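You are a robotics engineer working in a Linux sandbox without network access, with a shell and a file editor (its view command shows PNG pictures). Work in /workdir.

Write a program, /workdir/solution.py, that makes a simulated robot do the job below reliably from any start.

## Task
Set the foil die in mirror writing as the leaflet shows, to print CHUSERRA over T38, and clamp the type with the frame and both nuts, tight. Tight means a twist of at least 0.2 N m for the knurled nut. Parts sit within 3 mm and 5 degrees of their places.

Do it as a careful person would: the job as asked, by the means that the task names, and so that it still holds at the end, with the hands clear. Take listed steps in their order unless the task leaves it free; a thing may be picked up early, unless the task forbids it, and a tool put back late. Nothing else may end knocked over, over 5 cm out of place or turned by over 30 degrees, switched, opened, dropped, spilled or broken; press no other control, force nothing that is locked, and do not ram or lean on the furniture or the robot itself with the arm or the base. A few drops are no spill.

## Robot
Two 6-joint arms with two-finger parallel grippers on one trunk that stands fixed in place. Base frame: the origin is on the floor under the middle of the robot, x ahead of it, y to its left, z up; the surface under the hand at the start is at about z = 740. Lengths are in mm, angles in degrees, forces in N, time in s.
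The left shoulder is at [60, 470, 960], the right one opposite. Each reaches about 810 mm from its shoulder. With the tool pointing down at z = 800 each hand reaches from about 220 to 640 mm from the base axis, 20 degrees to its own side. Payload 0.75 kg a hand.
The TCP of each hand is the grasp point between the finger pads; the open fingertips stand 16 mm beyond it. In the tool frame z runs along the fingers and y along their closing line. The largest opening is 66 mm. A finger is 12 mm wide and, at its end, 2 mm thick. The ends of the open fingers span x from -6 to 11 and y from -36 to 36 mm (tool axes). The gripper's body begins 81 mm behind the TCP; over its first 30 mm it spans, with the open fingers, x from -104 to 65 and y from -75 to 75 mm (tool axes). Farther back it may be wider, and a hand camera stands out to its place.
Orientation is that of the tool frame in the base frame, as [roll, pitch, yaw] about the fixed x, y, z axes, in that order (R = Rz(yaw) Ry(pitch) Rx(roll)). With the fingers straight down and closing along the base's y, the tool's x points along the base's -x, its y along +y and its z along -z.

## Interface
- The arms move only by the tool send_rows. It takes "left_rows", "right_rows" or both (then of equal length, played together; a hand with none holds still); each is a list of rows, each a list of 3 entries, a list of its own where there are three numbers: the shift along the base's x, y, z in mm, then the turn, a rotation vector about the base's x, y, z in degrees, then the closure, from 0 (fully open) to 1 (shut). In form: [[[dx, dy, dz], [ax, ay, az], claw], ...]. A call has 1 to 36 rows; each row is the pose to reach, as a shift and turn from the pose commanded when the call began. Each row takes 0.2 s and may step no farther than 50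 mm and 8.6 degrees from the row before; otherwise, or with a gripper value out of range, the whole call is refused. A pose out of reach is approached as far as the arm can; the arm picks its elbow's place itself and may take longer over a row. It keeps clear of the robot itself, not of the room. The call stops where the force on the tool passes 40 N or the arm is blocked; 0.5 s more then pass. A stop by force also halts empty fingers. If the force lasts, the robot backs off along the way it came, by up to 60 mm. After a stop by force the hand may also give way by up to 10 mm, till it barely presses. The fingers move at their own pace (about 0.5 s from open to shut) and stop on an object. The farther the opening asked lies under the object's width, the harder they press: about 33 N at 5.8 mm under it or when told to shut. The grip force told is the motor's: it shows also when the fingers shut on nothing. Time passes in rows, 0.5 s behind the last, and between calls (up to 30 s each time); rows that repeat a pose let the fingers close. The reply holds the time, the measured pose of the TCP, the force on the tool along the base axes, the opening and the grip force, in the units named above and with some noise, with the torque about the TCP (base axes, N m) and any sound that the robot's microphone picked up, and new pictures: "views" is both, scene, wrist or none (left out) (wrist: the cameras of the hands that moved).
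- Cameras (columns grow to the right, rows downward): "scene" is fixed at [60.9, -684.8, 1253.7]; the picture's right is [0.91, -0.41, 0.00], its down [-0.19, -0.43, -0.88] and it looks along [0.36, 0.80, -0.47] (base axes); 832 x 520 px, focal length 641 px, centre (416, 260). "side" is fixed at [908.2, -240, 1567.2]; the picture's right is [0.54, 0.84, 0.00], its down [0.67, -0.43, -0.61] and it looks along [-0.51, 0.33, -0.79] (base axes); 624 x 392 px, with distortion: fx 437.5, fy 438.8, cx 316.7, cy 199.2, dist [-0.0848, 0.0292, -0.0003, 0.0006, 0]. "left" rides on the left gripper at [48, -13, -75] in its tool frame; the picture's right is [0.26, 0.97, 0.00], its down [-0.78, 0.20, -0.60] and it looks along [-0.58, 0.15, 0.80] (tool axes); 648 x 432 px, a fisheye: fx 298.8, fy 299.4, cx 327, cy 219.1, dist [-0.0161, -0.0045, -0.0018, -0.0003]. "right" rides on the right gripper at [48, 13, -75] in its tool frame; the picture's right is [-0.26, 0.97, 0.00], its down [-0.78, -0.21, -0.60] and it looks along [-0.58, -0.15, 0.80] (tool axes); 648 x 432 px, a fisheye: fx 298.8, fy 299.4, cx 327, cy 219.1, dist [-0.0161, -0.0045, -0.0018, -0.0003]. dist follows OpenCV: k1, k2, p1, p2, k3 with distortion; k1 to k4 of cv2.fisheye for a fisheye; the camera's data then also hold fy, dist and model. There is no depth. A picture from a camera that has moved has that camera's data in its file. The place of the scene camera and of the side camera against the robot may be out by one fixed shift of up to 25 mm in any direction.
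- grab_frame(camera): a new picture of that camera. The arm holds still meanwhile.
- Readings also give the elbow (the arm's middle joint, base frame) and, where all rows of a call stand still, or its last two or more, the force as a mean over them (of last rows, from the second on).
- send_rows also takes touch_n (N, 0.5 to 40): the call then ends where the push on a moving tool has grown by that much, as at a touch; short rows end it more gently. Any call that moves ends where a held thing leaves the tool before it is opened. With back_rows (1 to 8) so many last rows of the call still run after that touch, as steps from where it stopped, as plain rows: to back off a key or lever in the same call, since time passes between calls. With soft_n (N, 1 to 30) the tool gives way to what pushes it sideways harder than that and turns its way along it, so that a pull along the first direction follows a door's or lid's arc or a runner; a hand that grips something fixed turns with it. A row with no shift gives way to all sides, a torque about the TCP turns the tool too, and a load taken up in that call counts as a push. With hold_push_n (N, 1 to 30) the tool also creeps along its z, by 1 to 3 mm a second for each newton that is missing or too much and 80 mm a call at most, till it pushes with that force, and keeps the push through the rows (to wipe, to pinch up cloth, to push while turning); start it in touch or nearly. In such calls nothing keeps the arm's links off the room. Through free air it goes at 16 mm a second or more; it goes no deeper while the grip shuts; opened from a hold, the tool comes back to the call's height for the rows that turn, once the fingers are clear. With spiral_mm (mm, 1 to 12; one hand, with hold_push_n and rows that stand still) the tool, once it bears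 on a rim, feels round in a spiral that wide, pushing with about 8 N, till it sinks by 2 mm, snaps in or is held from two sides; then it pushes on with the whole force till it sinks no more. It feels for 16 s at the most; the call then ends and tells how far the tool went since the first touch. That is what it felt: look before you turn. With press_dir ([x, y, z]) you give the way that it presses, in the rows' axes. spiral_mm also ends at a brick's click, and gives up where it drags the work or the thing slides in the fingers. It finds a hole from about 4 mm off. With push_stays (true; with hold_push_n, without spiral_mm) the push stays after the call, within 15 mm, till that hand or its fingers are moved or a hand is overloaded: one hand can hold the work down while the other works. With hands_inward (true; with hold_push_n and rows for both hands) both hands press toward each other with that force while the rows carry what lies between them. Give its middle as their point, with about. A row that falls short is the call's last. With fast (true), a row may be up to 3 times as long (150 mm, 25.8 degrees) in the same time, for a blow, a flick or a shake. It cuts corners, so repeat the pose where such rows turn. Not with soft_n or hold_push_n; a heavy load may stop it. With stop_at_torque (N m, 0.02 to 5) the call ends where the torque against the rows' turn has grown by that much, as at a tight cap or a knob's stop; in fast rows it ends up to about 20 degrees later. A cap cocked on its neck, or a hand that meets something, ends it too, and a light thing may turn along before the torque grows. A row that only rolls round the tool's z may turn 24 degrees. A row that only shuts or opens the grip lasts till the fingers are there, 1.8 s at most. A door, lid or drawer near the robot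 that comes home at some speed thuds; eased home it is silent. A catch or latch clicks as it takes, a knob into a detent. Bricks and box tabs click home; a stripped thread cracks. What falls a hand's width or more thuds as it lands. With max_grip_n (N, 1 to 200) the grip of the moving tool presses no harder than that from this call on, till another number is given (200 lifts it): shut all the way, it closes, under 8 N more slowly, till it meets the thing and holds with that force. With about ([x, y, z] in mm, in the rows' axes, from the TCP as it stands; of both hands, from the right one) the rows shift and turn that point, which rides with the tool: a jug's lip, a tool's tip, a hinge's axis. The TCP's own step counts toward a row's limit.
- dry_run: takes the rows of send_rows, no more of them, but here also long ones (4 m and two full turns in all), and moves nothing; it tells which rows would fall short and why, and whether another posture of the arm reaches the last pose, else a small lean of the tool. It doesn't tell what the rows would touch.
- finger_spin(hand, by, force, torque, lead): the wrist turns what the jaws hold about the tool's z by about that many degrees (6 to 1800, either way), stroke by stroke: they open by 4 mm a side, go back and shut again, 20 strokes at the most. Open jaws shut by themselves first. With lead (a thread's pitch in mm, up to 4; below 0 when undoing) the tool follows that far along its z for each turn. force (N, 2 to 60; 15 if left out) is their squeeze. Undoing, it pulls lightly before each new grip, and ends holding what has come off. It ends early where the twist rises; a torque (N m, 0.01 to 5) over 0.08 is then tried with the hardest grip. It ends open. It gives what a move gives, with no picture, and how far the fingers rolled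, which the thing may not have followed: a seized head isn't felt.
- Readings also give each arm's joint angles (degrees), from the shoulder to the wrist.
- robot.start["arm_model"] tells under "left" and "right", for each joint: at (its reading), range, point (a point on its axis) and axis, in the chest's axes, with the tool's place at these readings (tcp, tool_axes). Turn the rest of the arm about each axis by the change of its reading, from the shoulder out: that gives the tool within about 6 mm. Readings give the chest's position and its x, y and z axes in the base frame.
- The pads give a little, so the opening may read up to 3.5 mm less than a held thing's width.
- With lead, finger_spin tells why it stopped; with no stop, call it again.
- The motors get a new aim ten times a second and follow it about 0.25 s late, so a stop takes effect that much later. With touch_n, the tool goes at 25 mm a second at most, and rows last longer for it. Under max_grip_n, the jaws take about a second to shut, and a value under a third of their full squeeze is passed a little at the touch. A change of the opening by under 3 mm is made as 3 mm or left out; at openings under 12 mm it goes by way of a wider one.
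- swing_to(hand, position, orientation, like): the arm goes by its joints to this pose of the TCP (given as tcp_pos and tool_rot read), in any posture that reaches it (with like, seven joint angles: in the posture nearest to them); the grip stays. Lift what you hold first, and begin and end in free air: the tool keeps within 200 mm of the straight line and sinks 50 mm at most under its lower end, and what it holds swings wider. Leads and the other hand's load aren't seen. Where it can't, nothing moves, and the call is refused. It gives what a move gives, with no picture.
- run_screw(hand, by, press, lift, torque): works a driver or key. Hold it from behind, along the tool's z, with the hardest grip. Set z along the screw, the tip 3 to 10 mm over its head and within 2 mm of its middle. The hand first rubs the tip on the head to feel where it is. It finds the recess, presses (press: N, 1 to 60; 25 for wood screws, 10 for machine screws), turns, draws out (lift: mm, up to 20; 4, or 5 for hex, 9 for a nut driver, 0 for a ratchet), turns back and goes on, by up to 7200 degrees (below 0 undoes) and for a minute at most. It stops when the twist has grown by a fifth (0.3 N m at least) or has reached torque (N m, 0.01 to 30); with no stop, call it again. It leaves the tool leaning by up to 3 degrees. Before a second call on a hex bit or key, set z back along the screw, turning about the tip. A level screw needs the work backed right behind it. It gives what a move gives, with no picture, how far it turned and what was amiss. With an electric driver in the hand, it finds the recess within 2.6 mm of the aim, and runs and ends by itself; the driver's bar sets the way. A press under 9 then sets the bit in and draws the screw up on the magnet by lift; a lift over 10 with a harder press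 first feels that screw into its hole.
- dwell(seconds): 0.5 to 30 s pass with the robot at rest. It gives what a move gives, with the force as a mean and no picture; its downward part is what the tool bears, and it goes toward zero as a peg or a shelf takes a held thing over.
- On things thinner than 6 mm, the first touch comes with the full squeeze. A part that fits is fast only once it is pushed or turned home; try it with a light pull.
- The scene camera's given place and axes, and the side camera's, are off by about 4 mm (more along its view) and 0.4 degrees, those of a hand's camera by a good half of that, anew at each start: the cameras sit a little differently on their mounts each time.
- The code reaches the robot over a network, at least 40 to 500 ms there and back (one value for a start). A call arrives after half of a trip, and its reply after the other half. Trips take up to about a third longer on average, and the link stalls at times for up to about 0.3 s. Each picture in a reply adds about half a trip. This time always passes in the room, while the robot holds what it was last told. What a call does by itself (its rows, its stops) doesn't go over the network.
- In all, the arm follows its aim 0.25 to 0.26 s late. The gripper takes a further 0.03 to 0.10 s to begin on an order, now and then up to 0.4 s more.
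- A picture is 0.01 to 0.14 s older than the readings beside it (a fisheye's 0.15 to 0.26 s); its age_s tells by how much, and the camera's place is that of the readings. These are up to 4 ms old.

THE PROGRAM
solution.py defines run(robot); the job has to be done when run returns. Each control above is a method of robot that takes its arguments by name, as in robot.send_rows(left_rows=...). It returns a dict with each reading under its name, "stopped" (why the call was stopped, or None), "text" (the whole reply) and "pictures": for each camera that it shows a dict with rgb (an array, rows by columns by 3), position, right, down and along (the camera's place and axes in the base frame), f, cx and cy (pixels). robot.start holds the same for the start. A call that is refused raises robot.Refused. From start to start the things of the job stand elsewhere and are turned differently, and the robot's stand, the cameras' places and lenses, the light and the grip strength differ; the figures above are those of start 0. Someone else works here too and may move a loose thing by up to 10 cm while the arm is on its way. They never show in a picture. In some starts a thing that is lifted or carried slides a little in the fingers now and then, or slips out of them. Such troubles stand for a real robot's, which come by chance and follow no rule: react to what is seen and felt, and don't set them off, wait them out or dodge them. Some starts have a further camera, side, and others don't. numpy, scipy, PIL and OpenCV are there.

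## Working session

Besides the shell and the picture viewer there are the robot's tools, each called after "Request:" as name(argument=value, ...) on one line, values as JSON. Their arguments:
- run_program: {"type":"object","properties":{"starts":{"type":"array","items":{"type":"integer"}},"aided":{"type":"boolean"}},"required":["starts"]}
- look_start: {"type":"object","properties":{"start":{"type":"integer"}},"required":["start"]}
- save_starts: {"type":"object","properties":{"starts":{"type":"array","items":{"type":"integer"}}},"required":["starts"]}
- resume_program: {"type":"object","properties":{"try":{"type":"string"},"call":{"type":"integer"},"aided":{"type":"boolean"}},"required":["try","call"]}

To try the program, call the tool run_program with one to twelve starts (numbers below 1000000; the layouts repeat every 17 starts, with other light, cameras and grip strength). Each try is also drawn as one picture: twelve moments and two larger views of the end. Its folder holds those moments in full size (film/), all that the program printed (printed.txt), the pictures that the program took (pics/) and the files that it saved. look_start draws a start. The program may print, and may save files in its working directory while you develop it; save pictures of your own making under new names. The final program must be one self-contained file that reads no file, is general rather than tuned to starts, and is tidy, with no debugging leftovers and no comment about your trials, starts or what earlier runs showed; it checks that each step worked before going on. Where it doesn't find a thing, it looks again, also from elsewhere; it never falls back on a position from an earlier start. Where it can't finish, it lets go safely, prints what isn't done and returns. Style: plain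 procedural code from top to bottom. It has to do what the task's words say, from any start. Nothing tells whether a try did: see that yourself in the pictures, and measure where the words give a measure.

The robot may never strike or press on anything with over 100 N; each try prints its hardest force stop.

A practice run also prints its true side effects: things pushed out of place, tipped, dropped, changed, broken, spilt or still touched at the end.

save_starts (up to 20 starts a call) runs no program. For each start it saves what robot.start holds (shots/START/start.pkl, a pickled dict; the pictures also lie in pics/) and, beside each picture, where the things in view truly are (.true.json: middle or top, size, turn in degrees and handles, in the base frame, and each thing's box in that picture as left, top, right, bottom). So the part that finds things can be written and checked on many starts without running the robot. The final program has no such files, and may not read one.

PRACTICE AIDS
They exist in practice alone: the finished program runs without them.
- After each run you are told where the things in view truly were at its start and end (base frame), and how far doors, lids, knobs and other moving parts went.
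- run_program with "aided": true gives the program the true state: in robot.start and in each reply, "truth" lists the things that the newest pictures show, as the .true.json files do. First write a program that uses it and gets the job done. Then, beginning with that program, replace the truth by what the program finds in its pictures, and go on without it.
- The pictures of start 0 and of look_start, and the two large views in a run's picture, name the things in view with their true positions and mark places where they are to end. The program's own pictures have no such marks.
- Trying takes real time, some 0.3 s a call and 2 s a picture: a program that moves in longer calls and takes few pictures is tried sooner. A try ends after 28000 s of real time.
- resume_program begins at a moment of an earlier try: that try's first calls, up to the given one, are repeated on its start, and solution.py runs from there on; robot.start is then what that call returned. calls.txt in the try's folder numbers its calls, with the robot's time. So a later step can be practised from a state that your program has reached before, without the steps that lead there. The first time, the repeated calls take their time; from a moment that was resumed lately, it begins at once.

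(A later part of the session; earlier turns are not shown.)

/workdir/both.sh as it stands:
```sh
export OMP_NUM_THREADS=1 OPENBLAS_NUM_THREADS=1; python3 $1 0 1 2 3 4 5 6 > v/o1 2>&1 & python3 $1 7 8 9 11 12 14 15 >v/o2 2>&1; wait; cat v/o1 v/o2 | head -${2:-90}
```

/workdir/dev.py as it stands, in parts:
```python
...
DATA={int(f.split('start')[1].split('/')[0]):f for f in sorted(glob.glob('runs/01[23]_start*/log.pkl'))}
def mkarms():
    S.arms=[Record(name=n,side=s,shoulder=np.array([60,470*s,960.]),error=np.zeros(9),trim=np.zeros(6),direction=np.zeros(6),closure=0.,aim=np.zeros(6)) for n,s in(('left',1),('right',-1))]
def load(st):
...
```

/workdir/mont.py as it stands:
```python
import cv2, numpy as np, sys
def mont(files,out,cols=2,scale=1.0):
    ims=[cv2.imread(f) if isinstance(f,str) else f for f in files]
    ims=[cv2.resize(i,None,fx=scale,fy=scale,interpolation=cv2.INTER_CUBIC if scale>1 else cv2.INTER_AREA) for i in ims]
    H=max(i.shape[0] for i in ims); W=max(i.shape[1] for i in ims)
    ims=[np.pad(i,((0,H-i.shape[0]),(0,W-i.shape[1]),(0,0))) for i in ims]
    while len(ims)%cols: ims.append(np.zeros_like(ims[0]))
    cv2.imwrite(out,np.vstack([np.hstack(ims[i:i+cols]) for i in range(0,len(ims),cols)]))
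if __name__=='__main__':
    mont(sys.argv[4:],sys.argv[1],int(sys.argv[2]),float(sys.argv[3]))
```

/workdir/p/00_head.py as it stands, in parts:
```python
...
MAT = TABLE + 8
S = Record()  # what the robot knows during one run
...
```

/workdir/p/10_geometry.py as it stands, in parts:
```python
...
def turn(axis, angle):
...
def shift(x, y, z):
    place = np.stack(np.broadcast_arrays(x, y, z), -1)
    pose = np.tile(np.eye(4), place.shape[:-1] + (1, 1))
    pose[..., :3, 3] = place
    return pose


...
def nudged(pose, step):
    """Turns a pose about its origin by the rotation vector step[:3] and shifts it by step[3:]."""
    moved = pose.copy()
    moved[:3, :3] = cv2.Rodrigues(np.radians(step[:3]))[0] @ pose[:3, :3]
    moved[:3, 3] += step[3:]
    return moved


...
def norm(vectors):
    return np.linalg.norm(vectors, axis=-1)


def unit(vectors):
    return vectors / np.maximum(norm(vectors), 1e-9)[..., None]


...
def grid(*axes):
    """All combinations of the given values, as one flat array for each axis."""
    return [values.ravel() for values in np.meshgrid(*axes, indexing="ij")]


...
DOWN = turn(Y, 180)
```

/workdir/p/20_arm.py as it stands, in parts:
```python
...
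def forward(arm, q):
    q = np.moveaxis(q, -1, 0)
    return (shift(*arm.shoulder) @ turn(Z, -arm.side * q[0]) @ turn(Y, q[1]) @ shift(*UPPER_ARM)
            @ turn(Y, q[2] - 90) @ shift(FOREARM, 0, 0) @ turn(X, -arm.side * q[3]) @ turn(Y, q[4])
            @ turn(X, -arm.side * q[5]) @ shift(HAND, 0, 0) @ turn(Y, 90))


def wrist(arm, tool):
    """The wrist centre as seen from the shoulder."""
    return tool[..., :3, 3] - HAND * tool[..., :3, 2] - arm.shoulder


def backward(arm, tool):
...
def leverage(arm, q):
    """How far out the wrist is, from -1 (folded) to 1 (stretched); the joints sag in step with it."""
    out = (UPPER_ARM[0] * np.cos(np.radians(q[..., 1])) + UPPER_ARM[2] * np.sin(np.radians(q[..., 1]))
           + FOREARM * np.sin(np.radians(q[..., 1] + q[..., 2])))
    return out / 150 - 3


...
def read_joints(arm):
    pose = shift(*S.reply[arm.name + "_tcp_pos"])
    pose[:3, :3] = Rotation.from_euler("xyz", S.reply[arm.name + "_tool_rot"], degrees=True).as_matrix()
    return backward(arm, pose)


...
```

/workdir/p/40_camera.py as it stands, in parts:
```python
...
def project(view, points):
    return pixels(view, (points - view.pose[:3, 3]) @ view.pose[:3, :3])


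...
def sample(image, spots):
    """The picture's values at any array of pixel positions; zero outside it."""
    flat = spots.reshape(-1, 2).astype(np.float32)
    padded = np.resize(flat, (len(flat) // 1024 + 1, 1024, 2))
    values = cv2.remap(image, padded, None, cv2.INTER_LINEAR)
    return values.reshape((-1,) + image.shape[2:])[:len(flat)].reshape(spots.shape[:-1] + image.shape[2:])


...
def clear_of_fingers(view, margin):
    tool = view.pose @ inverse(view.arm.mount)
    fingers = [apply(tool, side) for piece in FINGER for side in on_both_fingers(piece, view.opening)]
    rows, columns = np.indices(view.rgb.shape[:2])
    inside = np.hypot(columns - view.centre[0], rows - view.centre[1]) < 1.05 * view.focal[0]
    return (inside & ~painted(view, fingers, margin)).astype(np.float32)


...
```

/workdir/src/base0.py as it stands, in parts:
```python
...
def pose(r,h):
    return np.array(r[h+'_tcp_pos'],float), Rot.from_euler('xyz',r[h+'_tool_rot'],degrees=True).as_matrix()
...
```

View /workdir/v/a.png

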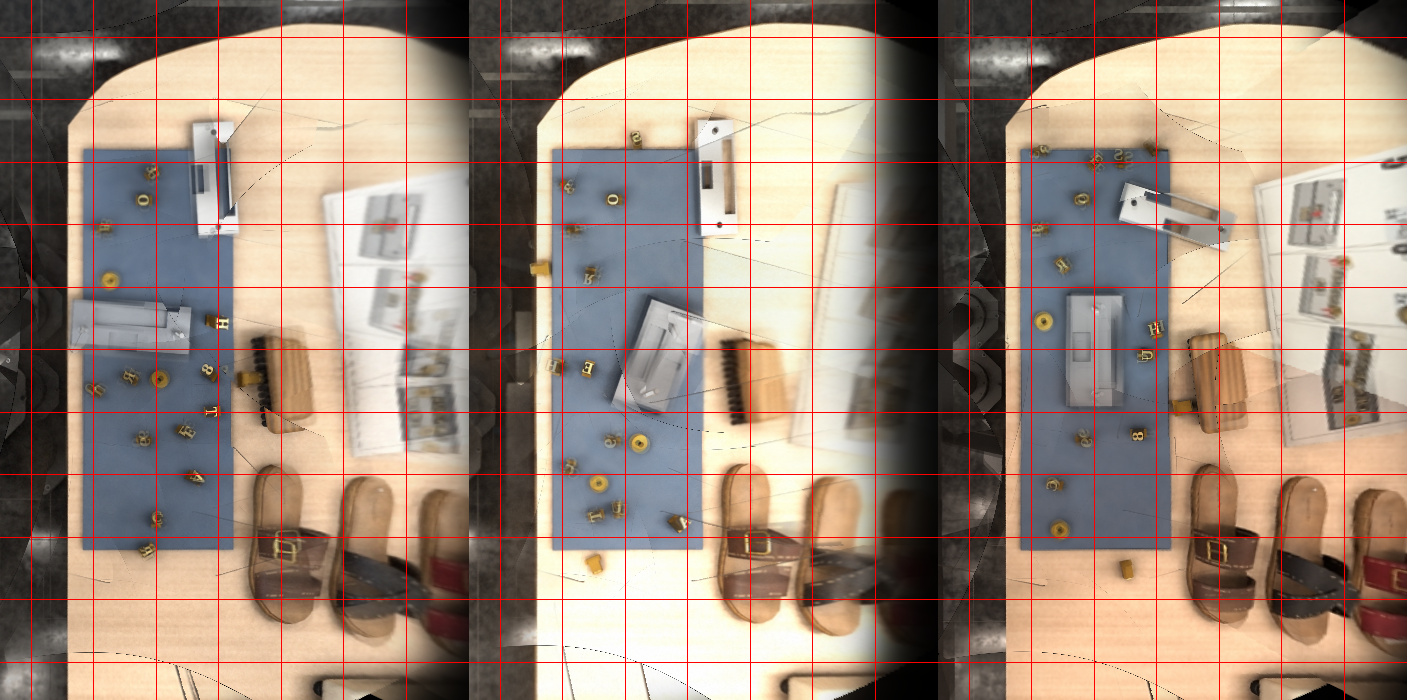

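```bash
cd /workdir; cat > tlag.py <<'E'
from dev import *
from scipy.spatial.transform import Rotation as Ro
R=[]
for st in DATA:
    start,LOG=pickle.load(open(DATA[st],'rb')); mkarms(); last={}
    for k,kw,b,r in LOG:
        S.reply=r
        for ai,arm in enumerate(S.arms):
            if k=='send_rows' and arm.name+'_rows' in kw and 'views' in kw:
                P0=forward(arm,b[arm.name]); Q=backward(arm,np.array([nudged(P0,np.r_[x[1],x[0]]) for x in kw[arm.name+'_rows']]))
                if len(Q)<8: continue
                q=read_joints(arm); d=Q[-1]-Q[-7]; d2=Q[-1]-Q[-4]
                R.append(np.r_[st,ai,q,q-Q[-1],d,d2,leverage(arm,q)])
R=np.array(R); q,e,d,d2,lv=R[:,2:8],R[:,8:14],R[:,14:20],R[:,20:26],R[:,26]
print(len(R))
for j in range(6):
    ok=(abs(d[:,j])>(5 if j==1 else 1.5))&(np.sign(d2[:,j])==np.sign(d[:,j])); s=np.sign(d[:,j])
    fs=np.radians(q[:,1]+q[:,2]); hs=np.radians(q[:,1]+q[:,2]+q[:,4]-180)
    A=np.c_[np.ones(len(R)),-s,lv,-s*lv,np.sin(hs),np.sin(np.radians(q[:,5])),np.cos(np.radians(q[:,5]))][ok]; x=np.linalg.lstsq(A,e[ok,j],rcond=None)[0]; res=e[ok,j]-A@x
    grp=R[ok,0]*2+R[ok,1]; fr=np.array([np.mean(-res[grp==g]*s[ok][grp==g]) for g in set(grp) if (grp==g).sum()>4]); sg=np.array([np.mean(res[grp==g]) for g in set(grp) if (grp==g).sum()>4])
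    print(j,ok.sum(),(s[ok]>0).sum(),x,'sd %.3f'%res.std(),'per-arm friction sd %.3f sag sd %.3f'%(fr.std(),sg.std()))
E
python3 tlag.py
cat > tsurv.py <<'E'
from dev import *
V=load(3); v0=[v for v in V if v.arm.name=='left'][3]; arm=v0.arm; clear=clear_of_fingers(v0,14); clear[:12]=0
x,y=grid(np.arange(-140,161,15.),np.arange(-390,391,15.)); need=np.where((x>125)&(y<-150),0,np.where((abs(x)<125)&(abs(y)<330),1,.7))
def pull(T):
    w=wrist(arm,T); r=norm(w[:2]); m=np.sqrt(565**2-w[2]**2)
    return shift(*(w[:2]*(m/r-1)),0)@T if r>m else T
C=[];COV=[]
for c in zip(*grid([-150,-90,-30,30],[20,80,140,200,260,320,380],[130],[0,45,-45,90,-90,135,-135],[-20,0,15,30])):
    cov=[]
    for mx,my in((390,30),(490,-20),(540,30),(440,-70)):
        T=pull(shift(mx+c[0],my+c[1],MAT+c[2])@turn(Z,c[3])@DOWN@turn(Y,c[4])); q=backward(arm,T)
        if not(q[1]<66 and abs(q[5])<160 and 20<q[4]<120): break
        v0.pose=T@arm.mount; P=np.c_[x+mx,y+my,x*0+758]; d=v0.pose[:3,3]-P
        cov.append((sample(clear,project(v0,P))>.99)*np.clip((330-norm(d))/70,0,1)*np.clip((unit(d)[:,2]-.55)/.15,0,1))
    else: C.append(c); COV.append(cov)
COV=np.array(COV,np.float32); COV=COV+COV.reshape(len(C),4,21,53)[...,::-1].reshape(COV.shape)
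def val(t): return ((1-np.exp(-t/1.3))*need).mean((-1,-2))
ch=[]
for n in range(9): ch.append(val(COV[ch].sum(0)+COV).argmax())
for it in range(3):
    for i in range(9): ch[i]=val(COV[ch[:i]+ch[i+1:]].sum(0)+COV).argmax()
print(sorted([tuple(int(a) for a in C[i]) for i in ch],key=lambda c:c[3])); t=COV[ch].sum(0); print([np.percentile(a[need>0],[0,2,10,50]) for a in t])
E
python3 tsurv.py
```

```text
352
0 103 72 [-0.01  0.13 -0.01 -0.01  0.03  0.01 -0.02] sd 0.101 per-arm friction sd 0.038 sag sd 0.022
1 89 75 [ 1.19  1.08  0.54  0.24 -0.53  0.1   0.  ] sd 0.161 per-arm friction sd 0.005 sag sd 0.002
2 187 90 [ 0.44  0.43  0.1  -0.    0.36 -0.04  0.02] sd 0.275 per-arm friction sd 0.107 sag sd 0.079
3 136 95 [-0.03  0.19 -0.   -0.01  0.02  0.04  0.02] sd 0.139 per-arm friction sd 0.062 sag sd 0.042
4 299 72 [-0.07  0.26 -0.03  0.01 -0.22  0.    0.02] sd 0.206 per-arm friction sd 0.060 sag sd 0.056
5 207 127 [-0.03  0.15 -0.03  0.01  0.26  0.01  0.04] sd 0.186 per-arm friction sd 0.082 sag sd 0.061
[(30, 140, 130, -135, 30), (-30, 260, 130, -135, 30), (30, 260, 130, -90, 30), (-30, 260, 130, 0, 30), (30, 200, 130, 45, 30), (30, 260, 130, 45, 30), (30, 20, 130, 90, 30), (-30, 200, 130, 90, 30), (-30, 80, 130, 90, 30)]
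[array([1.49, 2.49, 3.2 , 5.01]), array([1.24, 2.45, 3.18, 5.  ]), array([1.03, 1.96, 2.91, 4.96]), array([1.49, 2.43, 3.25, 5.  ])]
```

```bash
cd /workdir; grep -n "def land" -A32 exp/common.py; head -c 2500 exp/e4.py
```

```text
65:def land(robot,h,p,R,rise=10,deep=0,learn=.7):
66-    p=np.array(p,float); qt=ik(h,p,R)-S.off[h]; up=ik(h,p+[0,0,rise],R)-S.off[h]-qt
67-    s=np.where(np.abs(up)>.3,-np.sign(up),1); side=-s*np.maximum(.7-np.abs(up),0)
68-    L=lag(h,qt,s)+BIAS[h]; top=qt+up+side; a=top-lag(h,top,np.sign(top-q_now(h)))
69-    Q=ramp(h,S.cmd[h],a,20)+[a]+[qt+up*(1-smooth((u-.25)/.75))+side*(1-smooth(u/.5))-L for u in np.arange(1,13)/12]
70-    send(robot,h,Q+[Q[-1]]); e=q_now(h)-qt; BIAS[h]+=learn*e
71-    return here(h)[0]-p
72-def rest(r): return {k:v for k,v in r.items() if not k.startswith(('left','chest','text','truth','right_elbow','right_mean','pic'))}
def main(robot):
    begin(robot); h='right'
    R=down(90); p=np.array([400,-60,850.])
    go(robot,h,p,R); a=S.cmd[h].copy(); out={}
    def rec(k): out.setdefault(k,[]).append(np.r_[pose(S.r,h)[0],q_now(h)-a,S.r['clock']])
    for k in range(12): send(robot,h,[a]); rec('zero')
    for k in range(12): send(robot,h,[a+.002*(-1)**k]); rec('tiny')
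    for k in range(8): send(robot,h,[a+.002*(-1)**k*i for i in range(10)]); rec('tiny10')
    d=np.array([1.5,3,-1.5,1.5,1.5,1.5])
    for k in range(8): send(robot,h,[a-d,a-d,a-d,a]); rec('step')
    for k in range(8): send(robot,h,[a-d,a-d,a-d]+[a-d*u for u in (.6,.3,.1,0,0,0,0,0,0)]); rec('still')
    for k in range(8): send(robot,h,[a-d,a-d,a-d]+[a-d*u for u in np.linspace(1,0,20)]); rec('slow')
    for k in range(8): send(robot,h,[a-d,a-d]); send(robot,h,[a],touch_n=30); rec('touch')
    for k in range(8):
        send(robot,h,[a-d,a-d]); pp,RR=fk(h,a); S.r=robot.swing_to(hand=h,position=list(pp),orientation=list(Rot.from_matrix(RR).as_euler('xyz',degrees=True))); S.cmd[h]=a.copy(); rec('swing')
    for k,v in out.items():
        v=np.array(v); print(k,v[:,:9].mean(0),v[:,:9].std(0),np.diff(v[:,9]).mean())
    pickle.dump(out,open('out.pkl','wb'))
```

```bash
cd /workdir; ls; ls p exp runs; wc -l p/*
```

```text
armfit.py
both.sh
cams13.pkl
cams13_1.0.pkl
cams13_2.2.pkl
dev.py
dims.py
exp
mont.py
p
pics
plot.py
runs
shots
solution.py
src
start0
t.py
tcal.py
tcam.py
tfin.py
tfin2.py
tfind.py
tgl.py
tgl2.py
tlag.py
tmod.py
tmod2.py
tsurv.py
v
exp:
c1.py
common.py
e1.py
e2.py
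e3.py
e4.py
e5.py
e6.py
e7.py

p:
00_head.py
10_geometry.py
20_arm.py
30_motion.py
40_camera.py
45_shapes.py
50_edges.py
55_find.py
60_calibrate.py

runs:
002_start2
003_start0
004_start0
004_start13
004_start8
005_start13
006_start13
007_start13
008_start13
009_start13
010_start13
011_start1
011_start2
012_start1
012_start2
013_start0
013_start11
013_start12
013_start14
013_start15
013_start3
013_start4
013_start5
013_start6
013_start7
013_start8
013_start9
   21 p/00_head.py
   72 p/10_geometry.py
   65 p/20_arm.py
   97 p/30_motion.py
  105 p/40_camera.py
  138 p/45_shapes.py
   70 p/50_edges.py
  214 p/55_find.py
  128 p/60_calibrate.py
  910 total
```

```bash
cd /workdir; cat p/00_head.py p/10_geometry.py p/20_arm.py p/30_motion.py
```

```text
"""Sets CHUSERRA over T38 in the type holder, then clamps the type with the frame and both nuts.

Lengths are in mm and angles in degrees. A pose is a 4 x 4 matrix in the base frame; most helpers also take stacks of them.
"""
from types import SimpleNamespace as Record

import cv2
import numpy as np
from scipy.optimize import least_squares
from scipy.spatial.transform import Rotation

TABLE = 740.0
MAT = TABLE + 8

S = Record()  # what the robot knows during one run


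class Unfinished(Exception):
    """Raised when the job cannot be taken any further."""


# ---------------------------------------------------------------- geometry

X, Y, Z = 0, 1, 2


def turn(axis, angle):
    angle = np.radians(angle)
    pose = np.tile(np.eye(4), np.shape(angle) + (1, 1))
    a, b = (axis + 1) % 3, (axis + 2) % 3
    pose[..., a, a] = pose[..., b, b] = np.cos(angle)
    pose[..., b, a] = np.sin(angle)
    pose[..., a, b] = -np.sin(angle)
    return pose


def shift(x, y, z):
    place = np.stack(np.broadcast_arrays(x, y, z), -1)
    pose = np.tile(np.eye(4), place.shape[:-1] + (1, 1))
    pose[..., :3, 3] = place
    return pose


def placed(pose, place):
    """The same orientation at another place."""
    pose = pose + 0 * shift(*np.moveaxis(place, -1, 0))
    pose[..., :3, 3] = place
    return pose


def nudged(pose, step):
    """Turns a pose about its origin by the rotation vector step[:3] and shifts it by step[3:]."""
    moved = pose.copy()
    moved[:3, :3] = cv2.Rodrigues(np.radians(step[:3]))[0] @ pose[:3, :3]
    moved[:3, 3] += step[3:]
    return moved


def difference(pose, origin):
    """The step that nudges origin to pose."""
    spin = Rotation.from_matrix(pose[..., :3, :3] @ np.swapaxes(origin[..., :3, :3], -1, -2))
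    return np.concatenate([spin.as_rotvec(degrees=True), pose[..., :3, 3] - origin[..., :3, 3]], -1)


def apply(pose, points):
    return points @ np.swapaxes(pose[..., :3, :3], -1, -2) + pose[..., None, :3, 3]


def norm(vectors):
    return np.linalg.norm(vectors, axis=-1)


def unit(vectors):
    return vectors / np.maximum(norm(vectors), 1e-9)[..., None]


def heading(pose):
    return np.degrees(np.arctan2(pose[..., 1, 0], pose[..., 0, 0]))


def lean(pose):
    return np.degrees(np.arccos(np.clip(pose[..., 2, 2], -1, 1)))


def grid(*axes):
    """All combinations of the given values, as one flat array for each axis."""
    return [values.ravel() for values in np.meshgrid(*axes, indexing="ij")]


inverse = np.linalg.inv
DOWN = turn(Y, 180)


# ---------------------------------------------------------------- arm kinematics

UPPER_ARM = np.array([59.55, 0, 300])
FOREARM = 300.0
HAND = 199.75


def forward(arm, q):
    q = np.moveaxis(q, -1, 0)
    return (shift(*arm.shoulder) @ turn(Z, -arm.side * q[0]) @ turn(Y, q[1]) @ shift(*UPPER_ARM)
            @ turn(Y, q[2] - 90) @ shift(FOREARM, 0, 0) @ turn(X, -arm.side * q[3]) @ turn(Y, q[4])
            @ turn(X, -arm.side * q[5]) @ shift(HAND, 0, 0) @ turn(Y, 90))


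def wrist(arm, tool):
    """The wrist centre as seen from the shoulder."""
    return tool[..., :3, 3] - HAND * tool[..., :3, 2] - arm.shoulder


def backward(arm, tool):
    centre, upper = wrist(arm, tool), norm(UPPER_ARM)
    span = np.minimum(norm(centre), upper + FOREARM - 1e-6)
    bend = np.arctan2(UPPER_ARM[0], UPPER_ARM[2])
    waist = np.degrees(np.arctan2(centre[..., 1], centre[..., 0]))
    shoulder = np.degrees(np.arctan2(norm(centre[..., :2]), centre[..., 2]) - bend
                          - np.arccos(np.clip((upper**2 + span**2 - FOREARM**2) / (2 * upper * span), -1, 1)))
    elbow = 180 + np.degrees(bend - np.arccos((upper**2 + FOREARM**2 - span**2) / (2 * upper * FOREARM)))
    rest = turn(Y, 90 - shoulder - elbow) @ turn(Z, -waist) @ tool @ turn(Y, -90)
    roll = np.degrees(np.arctan2(rest[..., 1, 0], -rest[..., 2, 0]))
    pitch = np.degrees(np.arccos(np.clip(rest[..., 0, 0], -1, 1)))
    spin = np.degrees(np.arctan2(rest[..., 0, 1], rest[..., 0, 2]))
    return np.stack([-arm.side * waist, shoulder, elbow, -arm.side * roll, pitch, -arm.side * spin], -1)


def leverage(arm, q):
    """How far out the wrist is, from -1 (folded) to 1 (stretched); the joints sag in step with it."""
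    out = (UPPER_ARM[0] * np.cos(np.radians(q[..., 1])) + UPPER_ARM[2] * np.sin(np.radians(q[..., 1]))
           + FOREARM * np.sin(np.radians(q[..., 1] + q[..., 2])))
    return out / 150 - 3


def true_pose(arm, q):
    """Where the tool really is at these readings: the joints and the shoulder's place are off by the arm's errors."""
    return shift(*arm.error[6:]) @ forward(arm, q + arm.error[:6] + arm.trim)


def joints_for(arm, tool):
    """The joint readings at which the tool truly has this pose."""
    return backward(arm, shift(*-arm.error[6:]) @ tool) - arm.error[:6] - arm.trim


def read_joints(arm):
    pose = shift(*S.reply[arm.name + "_tcp_pos"])
    pose[:3, :3] = Rotation.from_euler("xyz", S.reply[arm.name + "_tool_rot"], degrees=True).as_matrix()
    return backward(arm, pose)


def tool_pose(arm):
    return true_pose(arm, read_joints(arm))


def opening(arm):
    return S.reply[arm.name + "_grip_width"]


# ---------------------------------------------------------------- motion

WIDEST = 66.0
TRAVEL_HEIGHT = MAT + 100


def lag(arm, q, direction):
    """How far the soft joints rest from their aim after a move in these directions."""
    out = leverage(arm, q)[..., None]
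    sag = np.array([0, 1.43, 0.25, 0, 0.05, 0]) + out * np.array([0, 0.47, 0, 0, 0, 0])
    friction = np.array([0.17, 1.07, 0.35, 0.11, 0.24, 0.2]) + out * np.array([0, 0.18, 0, 0, 0, 0])
    return sag - direction * friction


def play(arm, aims, **options):
    """Sends joint aims as rows, in as many calls as the limits ask for. Tells whether they all ran."""
    rows = [arm.aim]
    for aim in aims:
        step = difference(forward(arm, aim), forward(arm, rows[-1]))
        parts = int(max(norm(step[:3]) / 7.8, norm(step[3:]) / 44, np.abs(aim - rows[-1]).max() / 12)) + 1
        rows += list(np.linspace(rows[-1], aim, parts + 1)[1:])
    rows = np.array(rows[1:])
    while len(rows):
        steps = difference(forward(arm, rows[:36]), forward(arm, arm.aim))
        count = int(np.cumprod(norm(steps[:, :3]) < 165).sum())
        message = [[step[3:].tolist(), step[:3].tolist(), arm.closure] for step in steps[:count]]
        S.reply = S.robot.send_rows(**{arm.name + "_rows": message}, **(options if count == len(rows) else {}))
        arm.aim, rows = rows[count - 1], rows[count:]
        if S.reply["stopped"]:
            arm.aim = read_joints(arm)
            return False
    return True


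def follow(arm, path, **options):
    """Leads the joints along a path, aiming ahead of them by their lag."""
    aims, last = [], read_joints(arm)
    for q in path:
        arm.direction = np.where(np.abs(q - last) > 0.02, np.sign(q - last), arm.direction)
        aims.append(q - lag(arm, q, arm.direction))
        last = q
    return play(arm, aims + aims[-1:], **options)


def eased(share):
    share = np.clip(share, 0, 1)
    return share**2 * (3 - 2 * share)


def line(arm, start, end, pace):
    """Joint path of a straight move between two tool poses, slow at both ends."""
    step = difference(end, start)
    count = int(max(norm(step[3:]) / pace, norm(step[:3]) / 5)) + 3
    return joints_for(arm, np.array([nudged(start, step * share) for share in eased(np.arange(1, count + 1) / count)]))


def sweep(arm, start, end):
    """Joint path between two tool poses that turns the wrist the way its joints allow and keeps the height between theirs."""
    first, last = joints_for(arm, start), joints_for(arm, end)
    count = int(max(norm(end[:3, 3] - start[:3, 3]) / 28, np.abs(last - first).max() / 6)) + 2
    share = np.arange(1, count + 1)[:, None] / count
    share = (share + eased(share)) / 2
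    poses = true_pose(arm, first + (last - first) * share)
    poses[:, 2, 3] = start[2, 3] + (end[2, 3] - start[2, 3]) * share[:, 0]
    return joints_for(arm, poses)


def raised(pose, height):
    return shift(0, 0, max(height - pose[2, 3], 0)) @ pose


def travel(arm, goal, height=TRAVEL_HEIGHT, **options):
    """Goes up, across and down to a tool pose."""
    arm.trim = np.zeros(6)
    start = tool_pose(arm)
    over_start, over_goal = raised(start, height), raised(goal, height)
    path = [line(arm, start, over_start, 14)] if start[2, 3] < height - 2 else []
    path.append(sweep(arm, over_start, over_goal))
    if goal[2, 3] < height:
        path.append(line(arm, over_goal, goal, 14))
    return follow(arm, np.concatenate(path), **options)


def anchor(arm, pose):
    """Swings the motors' aim to a pose in free air, so that it is exactly known again."""
    angles = Rotation.from_matrix(pose[:3, :3]).as_euler("xyz", degrees=True)
    arm.aim = backward(arm, pose)
    S.reply = S.robot.swing_to(hand=arm.name, position=pose[:3, 3].tolist(), orientation=angles.tolist(),
                               like=np.insert(arm.aim, 2, 0).tolist())


def set_jaws(arm, width):
    arm.closure = float(np.clip(1 - width / WIDEST, 0, 1))
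    play(arm, [arm.aim] * 2)
    return opening(arm)
```

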